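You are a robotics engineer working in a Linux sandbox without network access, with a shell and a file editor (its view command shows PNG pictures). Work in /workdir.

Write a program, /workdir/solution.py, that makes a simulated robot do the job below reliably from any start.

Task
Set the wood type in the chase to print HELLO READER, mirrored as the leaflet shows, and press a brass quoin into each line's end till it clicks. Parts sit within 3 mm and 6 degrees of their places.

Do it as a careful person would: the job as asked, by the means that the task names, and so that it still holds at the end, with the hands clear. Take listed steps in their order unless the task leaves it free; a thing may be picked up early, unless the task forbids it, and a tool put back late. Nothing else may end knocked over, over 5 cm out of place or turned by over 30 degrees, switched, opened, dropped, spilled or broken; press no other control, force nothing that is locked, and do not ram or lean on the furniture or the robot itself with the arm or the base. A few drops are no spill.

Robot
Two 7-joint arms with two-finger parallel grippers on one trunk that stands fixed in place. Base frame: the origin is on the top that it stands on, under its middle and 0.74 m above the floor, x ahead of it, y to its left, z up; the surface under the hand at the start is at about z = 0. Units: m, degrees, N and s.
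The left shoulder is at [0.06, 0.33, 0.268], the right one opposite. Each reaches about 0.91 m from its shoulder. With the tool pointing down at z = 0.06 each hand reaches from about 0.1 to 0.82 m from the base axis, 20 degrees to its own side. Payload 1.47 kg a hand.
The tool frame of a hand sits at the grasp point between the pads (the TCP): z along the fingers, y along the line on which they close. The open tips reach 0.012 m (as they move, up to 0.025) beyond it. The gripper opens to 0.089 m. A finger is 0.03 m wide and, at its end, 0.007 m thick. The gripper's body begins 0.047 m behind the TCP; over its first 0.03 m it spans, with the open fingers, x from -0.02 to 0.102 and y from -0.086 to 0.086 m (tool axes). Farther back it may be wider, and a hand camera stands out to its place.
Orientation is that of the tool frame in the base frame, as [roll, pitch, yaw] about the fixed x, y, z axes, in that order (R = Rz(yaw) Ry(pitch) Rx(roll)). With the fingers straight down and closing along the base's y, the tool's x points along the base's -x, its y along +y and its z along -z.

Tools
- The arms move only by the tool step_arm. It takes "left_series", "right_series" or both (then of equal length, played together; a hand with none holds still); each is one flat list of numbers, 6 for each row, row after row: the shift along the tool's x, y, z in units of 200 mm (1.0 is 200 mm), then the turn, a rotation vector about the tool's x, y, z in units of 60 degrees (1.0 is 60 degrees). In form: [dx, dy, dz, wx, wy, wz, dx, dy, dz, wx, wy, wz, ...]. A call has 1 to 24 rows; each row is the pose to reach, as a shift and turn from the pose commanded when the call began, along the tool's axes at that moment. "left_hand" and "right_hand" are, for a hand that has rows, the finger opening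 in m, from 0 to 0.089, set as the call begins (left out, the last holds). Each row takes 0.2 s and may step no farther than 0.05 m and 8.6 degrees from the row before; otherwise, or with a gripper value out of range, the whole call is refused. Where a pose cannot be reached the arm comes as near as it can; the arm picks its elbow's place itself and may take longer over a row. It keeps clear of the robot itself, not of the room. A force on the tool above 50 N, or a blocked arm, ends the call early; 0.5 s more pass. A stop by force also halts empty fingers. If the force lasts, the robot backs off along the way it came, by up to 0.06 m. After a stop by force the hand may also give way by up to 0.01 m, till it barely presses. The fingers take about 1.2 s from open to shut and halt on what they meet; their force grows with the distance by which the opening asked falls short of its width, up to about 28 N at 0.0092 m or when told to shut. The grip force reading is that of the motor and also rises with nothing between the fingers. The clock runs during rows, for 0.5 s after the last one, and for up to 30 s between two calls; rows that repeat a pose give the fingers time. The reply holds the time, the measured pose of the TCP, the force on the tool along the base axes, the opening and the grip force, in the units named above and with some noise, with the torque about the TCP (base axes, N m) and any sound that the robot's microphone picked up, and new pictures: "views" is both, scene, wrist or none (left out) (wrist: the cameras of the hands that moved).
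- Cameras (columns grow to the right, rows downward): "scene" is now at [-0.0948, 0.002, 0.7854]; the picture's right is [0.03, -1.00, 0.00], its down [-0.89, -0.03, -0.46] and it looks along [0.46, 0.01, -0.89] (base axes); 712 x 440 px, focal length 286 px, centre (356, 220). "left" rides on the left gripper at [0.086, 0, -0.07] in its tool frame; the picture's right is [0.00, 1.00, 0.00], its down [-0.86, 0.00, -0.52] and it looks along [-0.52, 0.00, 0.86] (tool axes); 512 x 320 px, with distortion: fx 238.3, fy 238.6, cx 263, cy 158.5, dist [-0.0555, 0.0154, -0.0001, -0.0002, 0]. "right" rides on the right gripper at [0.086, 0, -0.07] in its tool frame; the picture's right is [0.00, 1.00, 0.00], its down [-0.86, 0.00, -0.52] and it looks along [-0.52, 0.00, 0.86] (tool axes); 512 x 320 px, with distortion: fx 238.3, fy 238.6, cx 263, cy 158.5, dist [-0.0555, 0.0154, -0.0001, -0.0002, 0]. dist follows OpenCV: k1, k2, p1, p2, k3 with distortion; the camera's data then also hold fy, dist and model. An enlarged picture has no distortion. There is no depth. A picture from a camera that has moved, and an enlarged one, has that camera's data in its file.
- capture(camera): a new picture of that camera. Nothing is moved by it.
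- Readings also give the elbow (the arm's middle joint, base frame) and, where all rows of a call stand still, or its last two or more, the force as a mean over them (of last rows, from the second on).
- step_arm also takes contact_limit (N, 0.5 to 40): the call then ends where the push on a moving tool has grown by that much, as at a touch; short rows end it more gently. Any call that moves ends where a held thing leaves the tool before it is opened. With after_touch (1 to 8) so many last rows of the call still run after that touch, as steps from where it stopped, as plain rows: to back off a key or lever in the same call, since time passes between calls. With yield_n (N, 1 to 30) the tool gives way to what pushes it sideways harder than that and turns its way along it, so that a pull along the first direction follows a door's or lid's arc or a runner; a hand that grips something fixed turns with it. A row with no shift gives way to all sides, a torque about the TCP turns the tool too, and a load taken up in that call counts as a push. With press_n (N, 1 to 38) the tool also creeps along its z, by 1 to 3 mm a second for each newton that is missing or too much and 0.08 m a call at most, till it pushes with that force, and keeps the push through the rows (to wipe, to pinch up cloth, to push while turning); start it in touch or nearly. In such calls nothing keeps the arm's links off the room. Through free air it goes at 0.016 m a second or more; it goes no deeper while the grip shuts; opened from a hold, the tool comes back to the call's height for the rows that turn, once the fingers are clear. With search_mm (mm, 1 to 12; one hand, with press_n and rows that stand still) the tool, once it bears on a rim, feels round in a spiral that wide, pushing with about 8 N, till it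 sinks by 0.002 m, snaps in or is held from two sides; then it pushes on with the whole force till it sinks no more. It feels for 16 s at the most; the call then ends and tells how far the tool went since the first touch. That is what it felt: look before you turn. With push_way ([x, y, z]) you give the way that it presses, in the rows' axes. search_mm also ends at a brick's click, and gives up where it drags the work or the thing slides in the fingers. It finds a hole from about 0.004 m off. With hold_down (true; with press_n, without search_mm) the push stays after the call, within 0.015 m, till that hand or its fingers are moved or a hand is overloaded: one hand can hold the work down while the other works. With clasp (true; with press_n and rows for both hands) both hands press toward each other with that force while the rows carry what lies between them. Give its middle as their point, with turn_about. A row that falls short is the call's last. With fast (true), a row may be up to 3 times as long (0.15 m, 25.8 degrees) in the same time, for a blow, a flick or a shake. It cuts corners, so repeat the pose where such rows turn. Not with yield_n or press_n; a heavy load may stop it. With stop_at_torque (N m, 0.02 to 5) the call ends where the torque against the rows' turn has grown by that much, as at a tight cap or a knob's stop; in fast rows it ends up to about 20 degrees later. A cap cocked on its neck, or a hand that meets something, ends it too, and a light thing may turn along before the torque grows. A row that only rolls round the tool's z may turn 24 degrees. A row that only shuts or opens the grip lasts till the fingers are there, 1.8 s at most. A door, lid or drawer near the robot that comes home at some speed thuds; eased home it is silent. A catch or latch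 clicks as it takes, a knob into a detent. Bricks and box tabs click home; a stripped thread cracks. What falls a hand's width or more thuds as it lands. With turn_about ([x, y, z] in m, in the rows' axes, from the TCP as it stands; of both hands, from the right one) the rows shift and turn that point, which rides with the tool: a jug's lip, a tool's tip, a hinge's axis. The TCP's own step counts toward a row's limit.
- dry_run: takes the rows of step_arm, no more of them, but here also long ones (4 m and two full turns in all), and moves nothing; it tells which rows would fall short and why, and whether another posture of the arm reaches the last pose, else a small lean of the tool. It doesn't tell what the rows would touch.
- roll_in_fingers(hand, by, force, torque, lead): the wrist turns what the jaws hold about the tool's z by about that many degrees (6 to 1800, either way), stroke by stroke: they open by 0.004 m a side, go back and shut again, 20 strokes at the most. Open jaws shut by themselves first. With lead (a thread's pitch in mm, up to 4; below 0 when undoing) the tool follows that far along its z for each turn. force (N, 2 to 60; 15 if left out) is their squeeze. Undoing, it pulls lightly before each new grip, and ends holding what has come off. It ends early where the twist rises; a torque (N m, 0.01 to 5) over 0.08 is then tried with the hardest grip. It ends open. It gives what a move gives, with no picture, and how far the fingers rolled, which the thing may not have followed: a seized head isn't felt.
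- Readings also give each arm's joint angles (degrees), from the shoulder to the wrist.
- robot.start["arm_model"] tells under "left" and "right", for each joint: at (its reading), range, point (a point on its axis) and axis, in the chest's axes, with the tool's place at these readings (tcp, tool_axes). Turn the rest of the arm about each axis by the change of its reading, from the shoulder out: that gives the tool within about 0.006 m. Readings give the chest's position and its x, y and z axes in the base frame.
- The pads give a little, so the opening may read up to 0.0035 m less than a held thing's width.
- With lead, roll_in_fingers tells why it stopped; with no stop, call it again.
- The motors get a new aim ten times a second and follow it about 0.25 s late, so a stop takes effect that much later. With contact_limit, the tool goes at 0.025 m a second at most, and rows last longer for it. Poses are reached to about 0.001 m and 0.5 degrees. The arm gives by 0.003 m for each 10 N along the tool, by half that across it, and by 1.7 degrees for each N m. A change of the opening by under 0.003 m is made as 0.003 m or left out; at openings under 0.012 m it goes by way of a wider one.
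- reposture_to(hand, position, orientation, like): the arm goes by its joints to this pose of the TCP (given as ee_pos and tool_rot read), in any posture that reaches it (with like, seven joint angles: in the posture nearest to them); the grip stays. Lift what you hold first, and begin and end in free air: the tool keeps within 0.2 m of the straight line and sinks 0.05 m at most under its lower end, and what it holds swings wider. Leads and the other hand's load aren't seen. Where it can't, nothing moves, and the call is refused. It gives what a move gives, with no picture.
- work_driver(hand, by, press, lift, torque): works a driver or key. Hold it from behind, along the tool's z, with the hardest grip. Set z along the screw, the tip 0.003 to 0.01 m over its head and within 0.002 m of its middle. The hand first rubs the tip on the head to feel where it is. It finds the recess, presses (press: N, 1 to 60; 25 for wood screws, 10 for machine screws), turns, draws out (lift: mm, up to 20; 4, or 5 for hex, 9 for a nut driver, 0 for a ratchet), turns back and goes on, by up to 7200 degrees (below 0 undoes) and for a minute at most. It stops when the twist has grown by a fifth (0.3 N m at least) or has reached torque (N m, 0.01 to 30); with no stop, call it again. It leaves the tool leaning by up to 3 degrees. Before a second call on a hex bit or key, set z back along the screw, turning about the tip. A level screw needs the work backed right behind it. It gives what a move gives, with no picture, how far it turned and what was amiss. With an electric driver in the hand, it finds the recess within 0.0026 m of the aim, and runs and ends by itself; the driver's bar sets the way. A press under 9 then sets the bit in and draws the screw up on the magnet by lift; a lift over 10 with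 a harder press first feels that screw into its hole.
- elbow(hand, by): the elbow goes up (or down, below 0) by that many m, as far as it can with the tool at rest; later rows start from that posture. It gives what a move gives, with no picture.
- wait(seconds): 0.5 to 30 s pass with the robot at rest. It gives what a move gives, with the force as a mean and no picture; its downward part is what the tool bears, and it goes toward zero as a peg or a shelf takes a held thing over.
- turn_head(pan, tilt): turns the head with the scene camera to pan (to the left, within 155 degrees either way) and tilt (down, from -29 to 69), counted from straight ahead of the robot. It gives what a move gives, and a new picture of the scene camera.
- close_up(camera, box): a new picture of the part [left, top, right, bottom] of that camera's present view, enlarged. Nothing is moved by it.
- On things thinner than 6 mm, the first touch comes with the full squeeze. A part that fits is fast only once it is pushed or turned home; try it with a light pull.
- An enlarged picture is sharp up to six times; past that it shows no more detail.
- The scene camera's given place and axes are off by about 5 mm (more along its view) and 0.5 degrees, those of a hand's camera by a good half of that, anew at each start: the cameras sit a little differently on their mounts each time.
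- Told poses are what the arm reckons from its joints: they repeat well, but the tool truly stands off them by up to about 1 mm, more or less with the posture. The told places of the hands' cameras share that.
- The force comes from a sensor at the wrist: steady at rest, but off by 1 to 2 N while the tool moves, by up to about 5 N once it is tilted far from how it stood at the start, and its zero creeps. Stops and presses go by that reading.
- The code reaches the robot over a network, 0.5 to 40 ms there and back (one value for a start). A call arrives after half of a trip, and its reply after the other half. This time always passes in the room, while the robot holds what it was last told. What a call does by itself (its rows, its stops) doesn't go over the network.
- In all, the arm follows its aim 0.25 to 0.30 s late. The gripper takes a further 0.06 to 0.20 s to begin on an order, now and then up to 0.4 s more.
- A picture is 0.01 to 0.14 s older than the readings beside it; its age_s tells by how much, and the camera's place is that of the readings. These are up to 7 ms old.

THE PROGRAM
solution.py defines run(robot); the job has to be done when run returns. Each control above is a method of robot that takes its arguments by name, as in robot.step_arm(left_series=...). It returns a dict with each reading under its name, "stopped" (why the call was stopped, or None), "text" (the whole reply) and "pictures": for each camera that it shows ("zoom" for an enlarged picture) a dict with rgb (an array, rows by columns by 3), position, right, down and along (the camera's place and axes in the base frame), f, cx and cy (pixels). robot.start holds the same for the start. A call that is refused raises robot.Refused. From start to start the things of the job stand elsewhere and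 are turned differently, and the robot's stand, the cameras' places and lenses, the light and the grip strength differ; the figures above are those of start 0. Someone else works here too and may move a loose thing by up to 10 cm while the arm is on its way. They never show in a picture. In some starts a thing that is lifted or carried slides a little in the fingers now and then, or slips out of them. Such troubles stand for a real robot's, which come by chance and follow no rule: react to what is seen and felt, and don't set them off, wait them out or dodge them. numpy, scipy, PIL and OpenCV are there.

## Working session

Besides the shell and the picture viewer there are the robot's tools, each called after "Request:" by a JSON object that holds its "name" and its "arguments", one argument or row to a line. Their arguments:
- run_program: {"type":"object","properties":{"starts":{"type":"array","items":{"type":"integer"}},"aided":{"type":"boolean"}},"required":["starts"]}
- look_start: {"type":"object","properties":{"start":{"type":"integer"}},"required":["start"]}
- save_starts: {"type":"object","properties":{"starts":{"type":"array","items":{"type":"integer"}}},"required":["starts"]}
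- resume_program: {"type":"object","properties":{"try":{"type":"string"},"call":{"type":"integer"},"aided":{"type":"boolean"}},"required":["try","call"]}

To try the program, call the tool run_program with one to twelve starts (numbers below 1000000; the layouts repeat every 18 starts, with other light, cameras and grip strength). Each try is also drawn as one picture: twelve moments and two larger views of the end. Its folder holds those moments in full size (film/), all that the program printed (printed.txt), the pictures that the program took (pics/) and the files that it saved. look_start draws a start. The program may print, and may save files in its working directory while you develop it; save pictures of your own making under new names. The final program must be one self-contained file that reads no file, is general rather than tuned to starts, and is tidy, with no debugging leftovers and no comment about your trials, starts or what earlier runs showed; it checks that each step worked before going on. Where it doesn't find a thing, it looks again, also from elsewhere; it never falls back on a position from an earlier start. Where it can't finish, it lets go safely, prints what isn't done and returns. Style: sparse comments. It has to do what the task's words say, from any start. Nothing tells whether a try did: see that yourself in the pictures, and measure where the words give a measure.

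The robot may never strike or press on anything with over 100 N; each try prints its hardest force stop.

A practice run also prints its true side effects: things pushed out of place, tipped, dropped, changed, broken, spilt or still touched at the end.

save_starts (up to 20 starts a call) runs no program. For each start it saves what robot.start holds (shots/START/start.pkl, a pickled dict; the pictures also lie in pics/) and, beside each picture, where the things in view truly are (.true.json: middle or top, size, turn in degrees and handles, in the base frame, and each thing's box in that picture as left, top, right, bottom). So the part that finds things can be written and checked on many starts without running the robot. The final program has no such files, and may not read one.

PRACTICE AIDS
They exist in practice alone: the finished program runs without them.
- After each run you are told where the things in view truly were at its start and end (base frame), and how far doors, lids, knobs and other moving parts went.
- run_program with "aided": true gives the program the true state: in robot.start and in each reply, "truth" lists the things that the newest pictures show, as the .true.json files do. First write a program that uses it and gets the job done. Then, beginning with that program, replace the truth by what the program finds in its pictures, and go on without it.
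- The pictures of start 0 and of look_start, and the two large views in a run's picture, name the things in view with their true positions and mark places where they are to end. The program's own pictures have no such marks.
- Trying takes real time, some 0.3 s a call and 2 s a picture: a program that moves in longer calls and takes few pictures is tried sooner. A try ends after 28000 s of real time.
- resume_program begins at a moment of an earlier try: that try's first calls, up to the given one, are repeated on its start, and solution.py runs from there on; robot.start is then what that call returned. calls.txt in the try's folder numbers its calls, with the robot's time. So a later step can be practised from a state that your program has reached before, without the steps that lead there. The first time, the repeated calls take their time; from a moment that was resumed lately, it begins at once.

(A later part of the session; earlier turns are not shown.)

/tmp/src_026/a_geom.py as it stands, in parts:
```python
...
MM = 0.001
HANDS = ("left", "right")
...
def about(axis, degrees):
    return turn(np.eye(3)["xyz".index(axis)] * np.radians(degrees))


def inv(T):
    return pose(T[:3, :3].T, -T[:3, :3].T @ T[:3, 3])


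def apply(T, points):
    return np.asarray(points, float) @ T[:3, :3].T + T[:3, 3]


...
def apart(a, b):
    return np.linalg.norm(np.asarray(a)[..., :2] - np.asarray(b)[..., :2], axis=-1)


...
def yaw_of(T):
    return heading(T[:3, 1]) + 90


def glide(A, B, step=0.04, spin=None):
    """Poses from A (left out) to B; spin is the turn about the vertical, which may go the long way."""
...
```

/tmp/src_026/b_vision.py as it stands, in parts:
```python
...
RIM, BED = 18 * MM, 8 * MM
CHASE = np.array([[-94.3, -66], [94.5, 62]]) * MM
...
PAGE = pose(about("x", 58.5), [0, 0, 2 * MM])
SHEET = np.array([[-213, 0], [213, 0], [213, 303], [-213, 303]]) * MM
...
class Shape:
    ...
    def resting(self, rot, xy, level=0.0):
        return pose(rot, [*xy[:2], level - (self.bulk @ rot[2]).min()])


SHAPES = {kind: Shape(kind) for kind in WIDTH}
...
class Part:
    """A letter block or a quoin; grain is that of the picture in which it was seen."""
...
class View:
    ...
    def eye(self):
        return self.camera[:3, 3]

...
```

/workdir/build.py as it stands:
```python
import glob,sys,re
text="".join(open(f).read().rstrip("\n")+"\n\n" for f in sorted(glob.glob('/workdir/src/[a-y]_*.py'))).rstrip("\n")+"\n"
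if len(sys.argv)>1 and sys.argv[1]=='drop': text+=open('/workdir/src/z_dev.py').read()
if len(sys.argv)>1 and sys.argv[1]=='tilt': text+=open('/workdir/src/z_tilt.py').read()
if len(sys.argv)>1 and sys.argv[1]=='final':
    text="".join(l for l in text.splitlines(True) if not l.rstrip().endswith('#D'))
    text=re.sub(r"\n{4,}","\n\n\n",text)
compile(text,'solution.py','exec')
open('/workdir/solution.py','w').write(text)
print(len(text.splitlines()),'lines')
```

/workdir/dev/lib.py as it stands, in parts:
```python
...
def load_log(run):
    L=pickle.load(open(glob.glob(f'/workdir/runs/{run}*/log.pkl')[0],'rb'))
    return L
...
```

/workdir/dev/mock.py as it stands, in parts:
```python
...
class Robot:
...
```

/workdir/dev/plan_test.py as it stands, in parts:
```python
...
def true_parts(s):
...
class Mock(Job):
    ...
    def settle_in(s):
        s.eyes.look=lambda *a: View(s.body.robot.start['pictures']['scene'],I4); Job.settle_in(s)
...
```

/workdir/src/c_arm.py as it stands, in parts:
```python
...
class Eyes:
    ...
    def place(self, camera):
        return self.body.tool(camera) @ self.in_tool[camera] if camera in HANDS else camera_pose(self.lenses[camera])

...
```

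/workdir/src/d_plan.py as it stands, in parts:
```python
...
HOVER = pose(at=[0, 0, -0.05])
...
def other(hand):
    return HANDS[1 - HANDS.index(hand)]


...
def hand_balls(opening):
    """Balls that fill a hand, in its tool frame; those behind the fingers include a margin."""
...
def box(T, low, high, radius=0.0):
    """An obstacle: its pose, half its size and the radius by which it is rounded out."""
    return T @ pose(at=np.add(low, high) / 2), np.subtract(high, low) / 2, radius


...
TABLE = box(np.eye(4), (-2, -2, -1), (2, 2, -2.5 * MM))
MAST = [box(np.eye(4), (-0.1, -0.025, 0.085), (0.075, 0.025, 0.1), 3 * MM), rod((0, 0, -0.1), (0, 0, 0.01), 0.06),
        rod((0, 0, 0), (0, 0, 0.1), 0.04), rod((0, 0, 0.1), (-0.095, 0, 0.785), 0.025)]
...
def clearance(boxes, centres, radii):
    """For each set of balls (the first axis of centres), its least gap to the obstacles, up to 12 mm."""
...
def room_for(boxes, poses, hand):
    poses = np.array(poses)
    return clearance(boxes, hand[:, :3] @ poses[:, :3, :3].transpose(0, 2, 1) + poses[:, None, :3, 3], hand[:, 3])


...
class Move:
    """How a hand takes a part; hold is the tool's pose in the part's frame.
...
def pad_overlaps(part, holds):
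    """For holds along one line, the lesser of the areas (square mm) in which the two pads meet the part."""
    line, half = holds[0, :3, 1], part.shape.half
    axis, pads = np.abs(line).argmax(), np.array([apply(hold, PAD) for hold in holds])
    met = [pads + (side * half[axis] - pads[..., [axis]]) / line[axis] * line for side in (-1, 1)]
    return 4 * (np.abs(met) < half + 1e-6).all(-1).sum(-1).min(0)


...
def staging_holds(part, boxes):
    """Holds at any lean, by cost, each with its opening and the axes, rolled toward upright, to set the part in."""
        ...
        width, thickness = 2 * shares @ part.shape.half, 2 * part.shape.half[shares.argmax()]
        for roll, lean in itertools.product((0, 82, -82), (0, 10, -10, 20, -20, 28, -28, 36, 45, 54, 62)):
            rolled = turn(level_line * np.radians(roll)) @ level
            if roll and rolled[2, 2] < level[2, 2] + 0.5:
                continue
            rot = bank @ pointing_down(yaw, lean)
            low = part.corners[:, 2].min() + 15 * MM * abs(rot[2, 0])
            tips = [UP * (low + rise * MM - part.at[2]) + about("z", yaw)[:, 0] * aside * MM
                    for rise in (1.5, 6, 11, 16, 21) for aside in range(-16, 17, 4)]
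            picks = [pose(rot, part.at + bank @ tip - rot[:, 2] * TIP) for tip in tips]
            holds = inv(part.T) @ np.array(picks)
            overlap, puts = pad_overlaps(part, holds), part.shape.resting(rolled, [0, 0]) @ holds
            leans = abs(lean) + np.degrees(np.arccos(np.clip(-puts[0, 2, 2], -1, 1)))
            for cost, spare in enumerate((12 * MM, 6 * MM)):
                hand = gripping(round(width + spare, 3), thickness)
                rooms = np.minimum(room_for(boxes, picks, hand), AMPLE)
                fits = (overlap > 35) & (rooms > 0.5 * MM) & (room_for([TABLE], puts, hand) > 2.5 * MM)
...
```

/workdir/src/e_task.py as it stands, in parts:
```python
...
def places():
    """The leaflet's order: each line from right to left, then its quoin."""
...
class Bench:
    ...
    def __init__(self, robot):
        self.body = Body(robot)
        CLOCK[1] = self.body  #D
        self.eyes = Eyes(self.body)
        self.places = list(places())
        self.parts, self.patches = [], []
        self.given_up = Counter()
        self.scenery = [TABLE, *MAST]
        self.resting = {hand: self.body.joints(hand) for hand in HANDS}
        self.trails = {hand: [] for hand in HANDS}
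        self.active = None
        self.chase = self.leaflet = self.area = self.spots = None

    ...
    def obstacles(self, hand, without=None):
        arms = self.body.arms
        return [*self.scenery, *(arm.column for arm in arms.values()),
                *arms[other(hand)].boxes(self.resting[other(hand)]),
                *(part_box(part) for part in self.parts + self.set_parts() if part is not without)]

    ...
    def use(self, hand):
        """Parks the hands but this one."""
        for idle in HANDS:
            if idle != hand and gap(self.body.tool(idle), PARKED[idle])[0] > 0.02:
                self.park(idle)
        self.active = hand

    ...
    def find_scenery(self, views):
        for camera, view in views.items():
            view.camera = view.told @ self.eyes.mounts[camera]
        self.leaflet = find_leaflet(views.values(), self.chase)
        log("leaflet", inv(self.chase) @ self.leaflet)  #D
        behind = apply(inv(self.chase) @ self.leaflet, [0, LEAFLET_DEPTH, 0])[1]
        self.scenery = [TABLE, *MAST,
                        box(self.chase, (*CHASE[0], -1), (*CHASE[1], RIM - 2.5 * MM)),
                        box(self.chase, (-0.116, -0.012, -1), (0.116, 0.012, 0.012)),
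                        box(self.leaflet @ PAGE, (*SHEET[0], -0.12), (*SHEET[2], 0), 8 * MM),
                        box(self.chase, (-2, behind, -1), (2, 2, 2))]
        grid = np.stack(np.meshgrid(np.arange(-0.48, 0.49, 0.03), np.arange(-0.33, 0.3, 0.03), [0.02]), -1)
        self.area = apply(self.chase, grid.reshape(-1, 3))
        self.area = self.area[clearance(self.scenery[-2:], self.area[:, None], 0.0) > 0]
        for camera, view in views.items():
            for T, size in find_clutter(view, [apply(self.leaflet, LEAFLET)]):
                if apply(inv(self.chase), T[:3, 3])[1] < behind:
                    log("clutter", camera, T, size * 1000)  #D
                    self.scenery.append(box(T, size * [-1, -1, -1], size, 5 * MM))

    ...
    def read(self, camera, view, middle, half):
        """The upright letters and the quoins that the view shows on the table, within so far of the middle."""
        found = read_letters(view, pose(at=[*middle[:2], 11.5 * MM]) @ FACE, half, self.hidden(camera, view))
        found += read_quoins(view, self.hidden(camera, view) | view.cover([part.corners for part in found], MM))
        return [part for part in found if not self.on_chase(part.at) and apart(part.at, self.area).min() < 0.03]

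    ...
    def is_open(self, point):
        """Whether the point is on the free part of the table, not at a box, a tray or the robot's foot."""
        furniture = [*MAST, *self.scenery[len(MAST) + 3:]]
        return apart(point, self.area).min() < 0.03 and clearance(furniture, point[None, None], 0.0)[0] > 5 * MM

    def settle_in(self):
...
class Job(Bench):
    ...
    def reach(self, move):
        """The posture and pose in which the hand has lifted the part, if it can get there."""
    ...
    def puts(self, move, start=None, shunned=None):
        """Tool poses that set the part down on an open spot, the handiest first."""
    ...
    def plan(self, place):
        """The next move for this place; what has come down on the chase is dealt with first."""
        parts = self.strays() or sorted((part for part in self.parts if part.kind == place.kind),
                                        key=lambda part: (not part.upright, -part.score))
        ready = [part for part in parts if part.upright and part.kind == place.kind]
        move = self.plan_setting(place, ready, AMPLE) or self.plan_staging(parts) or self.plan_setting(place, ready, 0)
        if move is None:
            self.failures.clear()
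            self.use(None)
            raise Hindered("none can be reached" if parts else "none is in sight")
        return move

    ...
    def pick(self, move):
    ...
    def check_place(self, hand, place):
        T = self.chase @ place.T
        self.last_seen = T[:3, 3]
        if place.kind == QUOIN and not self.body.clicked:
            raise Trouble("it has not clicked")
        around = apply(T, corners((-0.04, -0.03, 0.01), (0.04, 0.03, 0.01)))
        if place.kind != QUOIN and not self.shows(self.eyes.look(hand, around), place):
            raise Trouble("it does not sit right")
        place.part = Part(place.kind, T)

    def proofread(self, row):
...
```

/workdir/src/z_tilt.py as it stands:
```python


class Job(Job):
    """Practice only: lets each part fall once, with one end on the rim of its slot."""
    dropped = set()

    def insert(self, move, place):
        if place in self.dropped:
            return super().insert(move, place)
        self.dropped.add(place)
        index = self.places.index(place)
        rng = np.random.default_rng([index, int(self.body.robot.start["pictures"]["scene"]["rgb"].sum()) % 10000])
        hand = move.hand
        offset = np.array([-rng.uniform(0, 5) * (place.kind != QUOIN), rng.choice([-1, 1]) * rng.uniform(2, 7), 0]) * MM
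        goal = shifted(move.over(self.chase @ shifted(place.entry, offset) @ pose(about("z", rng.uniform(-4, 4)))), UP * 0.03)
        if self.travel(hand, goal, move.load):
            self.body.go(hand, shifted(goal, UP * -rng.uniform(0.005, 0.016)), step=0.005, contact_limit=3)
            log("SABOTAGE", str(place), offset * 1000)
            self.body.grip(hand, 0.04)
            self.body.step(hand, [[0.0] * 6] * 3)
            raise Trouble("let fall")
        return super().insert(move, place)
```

View /workdir/runs/035_start133/film.png

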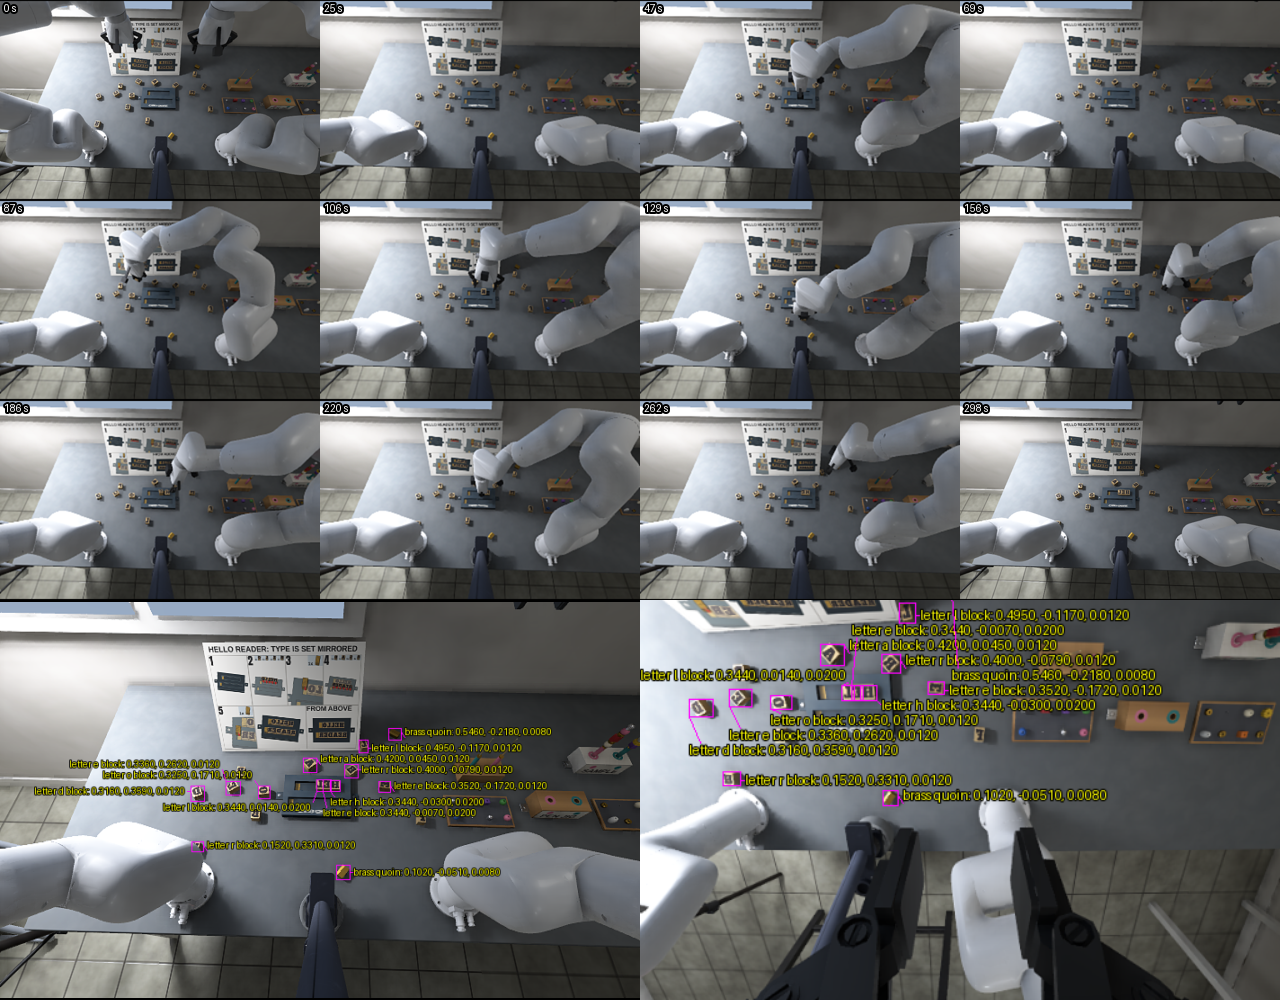

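```bash
cd /workdir/dev && cat > corner.py <<'EOF'
from plan_test import *
L=load_log('035_start133'); ex=[l['examine'] for l in L if 'examine' in l][-1]
def job():
    r=Robot(7); j=Mock(r); j.truth=true_parts(7); j.note=[]
    j.settle_in(); return j
j=job(); print(j.chase[:3,3],ex['chase'][:3,3],j.leaflet[:3,3],ex['leaflet'][:3,3])
j.parts=[Part(k,T,1,0.0003) for k,T in ex['parts'] if k!='L']
for p in j.places[:3]: p.part=Part(p.kind,j.chase@p.T)
part=Part('L',SHAPES['L'].resting(about('z',-76.6),(0.4946,-0.1182)),0.68,0.0003); j.parts.append(part)
boxes=j.obstacles('right',part)
print('part in leaflet frame',apply(inv(j.leaflet),part.at)*1000)
hs=staging_holds(part,boxes); print(len(hs))
for c,h,o,r in hs[:30]:
    res=[]
    for hand in HANDS:
        m=Move(hand,part,h,o,rolled=r); b=j.obstacles(hand,part)
        d=room_for(b,glide(m.pick@HOVER,m.pick,0.015),hand_balls(o)).min()
        st=j.reach(m); res.append('%s desc %.1f reach %s put %s'%(hand[0],d*1000,bool(st),st and next(j.puts(m,st),None) is not None))
    print('%.2f yaw %.0f lean %.0f o %.3f'%(c,yaw_of(m.pick),np.degrees(np.arcsin(m.pick[2,0])),o),res)
EOF
python corner.py 2>&1 | cut -c1-170
```

```text
[0.31 0.02 0.  ] [0.32 0.02 0.  ] [0.47 0.1  0.  ] [0.47 0.1  0.  ]
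part in leaflet frame [223.84  21.07  11.5 ]
2
4.04 yaw 103 lean 28 o 0.036 ['l desc 0.7 reach False put None', 'r desc 0.7 reach True put True']
4.04 yaw -77 lean -28 o 0.036 ['l desc 0.7 reach False put None', 'r desc 0.7 reach True put True']
```

```bash
cd /workdir && cp -r src /tmp/src_035 && python - <<'EOF'
p='src/e_task.py'; s=open(p).read()
s=s.replace('''        self.scenery = [TABLE, *MAST]
        self.resting''','''        self.scenery, self.furniture, self.caution = [TABLE, *MAST], [], 1.0
        self.resting''')
s=s.replace('''        return [*self.scenery, *(arm.column for arm in arms.values()),
                *arms[other(hand)].boxes(self.resting[other(hand)]),
''','''        return [*self.scenery, *((T, half, margin * self.caution) for T, half, margin in self.furniture),
                *(arm.column for arm in arms.values()), *arms[other(hand)].boxes(self.resting[other(hand)]),
''')
s=s.replace('''        self.scenery = [TABLE, *MAST,
                        box(self.chase, (*CHASE[0], -1), (*CHASE[1], RIM - 2.5 * MM)),
                        box(self.chase, (-0.116, -0.012, -1), (0.116, 0.012, 0.012)),
                        box(self.leaflet @ PAGE, (*SHEET[0], -0.12), (*SHEET[2], 0), 8 * MM),
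                        box(self.chase, (-2, behind, -1), (2, 2, 2))]
''','''        self.scenery = [TABLE, *MAST, box(self.chase, (*CHASE[0], -1), (*CHASE[1], RIM - 2.5 * MM)),
                        box(self.chase, (-0.116, -0.012, -1), (0.116, 0.012, 0.012))]
        self.furniture = [box(self.leaflet @ PAGE, (*SHEET[0], -0.12), (*SHEET[2], 0), 8 * MM),
                          box(self.chase, (-2, behind, -1), (2, 2, 2))]
''')
s=s.replace("clearance(self.scenery[-2:], self.area[:, None], 0.0)","clearance(self.furniture, self.area[:, None], 0.0)")
s=s.replace("self.scenery.append(box(T, size","self.furniture.append(box(T, size")
s=s.replace('''        furniture = [*MAST, *self.scenery[len(MAST) + 3:]]
        return apart(point, self.area).min() < 0.03 and clearance(furniture, point[None, None], 0.0)[0] > 5 * MM
''','''        room = clearance(MAST + self.furniture, point[None, None], 0.0)[0]
        return apart(point, self.area).min() < 0.04 and room > -2 * MM
''')
s=s.replace('''            self.failures.clear()
            self.use(None)
''','''            self.failures.clear()
            self.use(None)
            self.caution /= 3
''')
s=s.replace('''        place.part = Part(place.kind, T)
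''','''        place.part, self.caution = Part(place.kind, T), 1.0
''')
open(p,'w').write(s)
p='src/d_plan.py'; s=open(p).read()
s=s.replace("for aside in range(-16, 17, 4)]","for aside in range(-20, 21, 4)]")
open(p,'w').write(s)
EOF
grep -n "scenery" src/*.py dev/plan_test.py | cut -c1-140
cd dev && cat > corner.py <<'EOF'
from plan_test import *
lay=int(sys.argv[1])
r=Robot(lay); j=Mock(r); j.truth=true_parts(lay); j.note=[]; j.settle_in()
others=[p for p in j.parts if p.kind!='L']
rng=np.random.default_rng(lay)
for k in range(10):
    side=k%2
    rot=about('z',rng.uniform(0,360))@[np.eye(3),about('x',90),about('y',90),about('x',180)][rng.integers(4)]
    T=SHAPES['L'].resting(rot,(0,0)); c=apply(T,SHAPES['L'].corners)
    at=(rng.uniform(-0.2,0.2),-c[:,1].max()-rng.uniform(0,0.004)) if side==0 else (0.213-c[:,0].min()+rng.uniform(0,0.004),rng.uniform(0,0.05))
    part=Part('L',j.leaflet@SHAPES['L'].resting(rot,at),0.7,0.0003)
    j.parts=[p for p in others if apart(p.at,part.at)>0.045]+[part]; out=[]; j.caution=1
    t=time.time()
    for _ in range(3):
        try:
            m=j.plan(j.places[2]); out.append('ok lean %.0f ov %d'%(np.degrees(np.arcsin(m.pick[2,0])),pad_overlaps(part,m.hold[None])[0])); break
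        except Hindered: out.append('none')
    print(lay,['front','side'][side],(part.at[:2]*1000).round(),part.T[2,:3].round(),'open',j.is_open(part.at),out,'%.0fs'%(time.time()-t),flush=True)
EOF
(timeout 560 python corner.py 7 > /tmp/m1.txt 2>&1 & timeout 560 python corner.py 2 > /tmp/m2.txt 2>&1 & timeout 560 python corner.py 9 > /tmp/m3.txt 2>&1 & wait); cat /tmp/m[123].txt | cut -c1-150
```

```text
src/e_task.py:36:        self.scenery, self.furniture, self.caution = [TABLE, *MAST], [], 1.0
src/e_task.py:62:        return [*self.scenery, *((T, half, margin * self.caution) for T, half, margin in self.furniture),
src/e_task.py:170:    def find_scenery(self, views):
src/e_task.py:176:        self.scenery = [TABLE, *MAST, box(self.chase, (*CHASE[0], -1), (*CHASE[1], RIM - 2.5 * MM)),
src/e_task.py:352:        self.find_scenery(views)
src/e_task.py:361:        self.find_scenery(views)
7 front [450.  -6.] [-1.  0.  0.] open True ['ok lean 54 ov 100'] 3s
7 side [ 474. -129.] [ 0.  0. -1.] open True ['ok lean -20 ov 200'] 4s
7 front [450. 117.] [0. 0. 1.] open True ['ok lean 0 ov 96'] 1s
7 side [ 496. -125.] [ 0.  0. -1.] open True ['ok lean -20 ov 200'] 4s
7 front [454. -94.] [-1.  0.  0.] open True ['ok lean -0 ov 308'] 2s
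7 side [ 485. -129.] [-1.  0.  0.] open True ['ok lean 0 ov 140'] 5s
7 front [445. 287.] [ 0.  0. -1.] open True ['ok lean 45 ov 96'] 8s
7 side [ 519. -120.] [-1.  0.  0.] open True ['ok lean -20 ov 80'] 3s
7 front [452. 106.] [0. 1. 0.] open True ['ok lean 0 ov 100'] 3s
7 side [ 508. -120.] [-1.  0.  0.] open True ['ok lean -20 ov 128'] 2s
2 front [ 526. -109.] [0. 0. 1.] open True ['ok lean 0 ov 144'] 0s
2 side [ 614. -168.] [0. 1. 0.] open True ['ok lean 0 ov 120'] 3s
2 front [475. -70.] [-1.  0.  0.] open True ['ok lean 0 ov 252'] 4s
2 side [ 631. -151.] [0. 1. 0.] open True ['none', 'ok lean 0 ov 100'] 4s
2 front [ 563. -159.] [0. 0. 1.] open True ['ok lean 0 ov 252'] 2s
2 side [ 620. -163.] [-1.  0.  0.] open True ['none', 'ok lean 0 ov 140'] 4s
2 front [ 511. -102.] [-1.  0.  0.] open True ['ok lean 0 ov 252'] 4s
2 side [ 632. -150.] [ 0.  0. -1.] open True ['none', 'ok lean 0 ov 48'] 8s
2 front [348.  59.] [0. 1. 0.] open True ['ok lean 45 ov 264'] 5s
2 side [ 633. -155.] [0. 0. 1.] open True ['none', 'ok lean -10 ov 376'] 2s
9 front [499. -80.] [ 0.  0. -1.] open True ['ok lean 45 ov 224'] 5s
9 side [ 550. -271.] [0. 1. 0.] open True ['ok lean -10 ov 96'] 2s
9 front [505. -14.] [0. 0. 1.] open True ['ok lean 0 ov 252'] 1s
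9 side [ 548. -270.] [0. 0. 1.] open True ['none', 'ok lean 28 ov 96'] 2s
9 front [512.  34.] [0. 1. 0.] open True ['ok lean -20 ov 316'] 2s
9 side [ 520. -274.] [ 0.  0. -1.] open True ['ok lean -20 ov 200'] 5s
9 front [ 493. -233.] [ 0.  0. -1.] open True ['ok lean 54 ov 236'] 7s
9 side [ 534. -274.] [ 0.  0. -1.] open True ['none', 'ok lean -0 ov 120'] 8s
9 front [506.  13.] [ 0.  0. -1.] open True ['ok lean -20 ov 268'] 4s
9 side [ 516. -268.] [0. 0. 1.] open True ['ok lean 10 ov 124'] 2s
```

```bash
cd /workdir && python build.py final && wc solution.py && awk 'length>120' solution.py | wc -l && grep -n "log(\|keep(\|pickle\|#D\|open(" solution.py | head; python -m pyflakes solution.py 2>&1 | head; grep -n "#" solution.py | head -80
```

```text
2016 lines
 2016 11870 97334 solution.py
0
484:    light = np.log(view.rgb.mean(2) + 10)
501:    lights = [blurred(np.log(view.rgb.mean(2) + 10), 0.8) for view in views]
1613:                if self.missing() and all(apart(patch, at) > 0.018 for at in known) and self.is_open(patch):
1620:    def is_open(self, point):
python3.13: No module named pyflakes
26:# ---------------------------------------------------------------- poses
129:# ---------------------------------------------------------------- the things
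138:# The mirrored letters as seen from above, in 0.1 mm; "|" begins a counter.
165:# The chase's frame lies on the table: x to the right along the lines, y away from its label.
172:# The leaflet's frame lies at the middle of its foot. Its page leans back and bears three dark drawings.
270:# ---------------------------------------------------------------- pictures
385:# ---------------------------------------------------------------- finding edges
532:# ---------------------------------------------------------------- finding parts
753:# ---------------------------------------------------------------- arms
770:        self.points[4] += self.axes[4] * ((self.points[3] - self.points[4]) @ self.axes[4])  # the forearm's bend
1022:# ---------------------------------------------------------------- keeping clear
1194:# ---------------------------------------------------------------- ways to hold a part
1293:# ---------------------------------------------------------------- knowing the table
1643:# ---------------------------------------------------------------- the job
1651:    # ---- choosing a move
1744:    # ---- handling
```

```bash
cd /workdir && cat build.py && ls && ls src && wc -l src/*
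```

```text
import glob,sys,re
text="".join(open(f).read().rstrip("\n")+"\n\n" for f in sorted(glob.glob('/workdir/src/[a-y]_*.py'))).rstrip("\n")+"\n"
if len(sys.argv)>1 and sys.argv[1]=='drop': text+=open('/workdir/src/z_dev.py').read()
if len(sys.argv)>1 and sys.argv[1]=='tilt': text+=open('/workdir/src/z_tilt.py').read()
if len(sys.argv)>1 and sys.argv[1]=='final':
    text="".join(l for l in text.splitlines(True) if not l.rstrip().endswith('#D'))
    text=re.sub(r"\n{4,}","\n\n\n",text)
compile(text,'solution.py','exec')
open('/workdir/solution.py','w').write(text)
print(len(text.splitlines()),'lines')
build.py
dev
pics
runs
shots
solution.py
src
start0
a_geom.py
b_vision.py
c_arm.py
d_plan.py
e_task.py
z_dev.py
z_tilt.py
   135 src/a_geom.py
   623 src/b_vision.py
   274 src/c_arm.py
   270 src/d_plan.py
   759 src/e_task.py
    34 src/z_dev.py
    22 src/z_tilt.py
  2117 total
```

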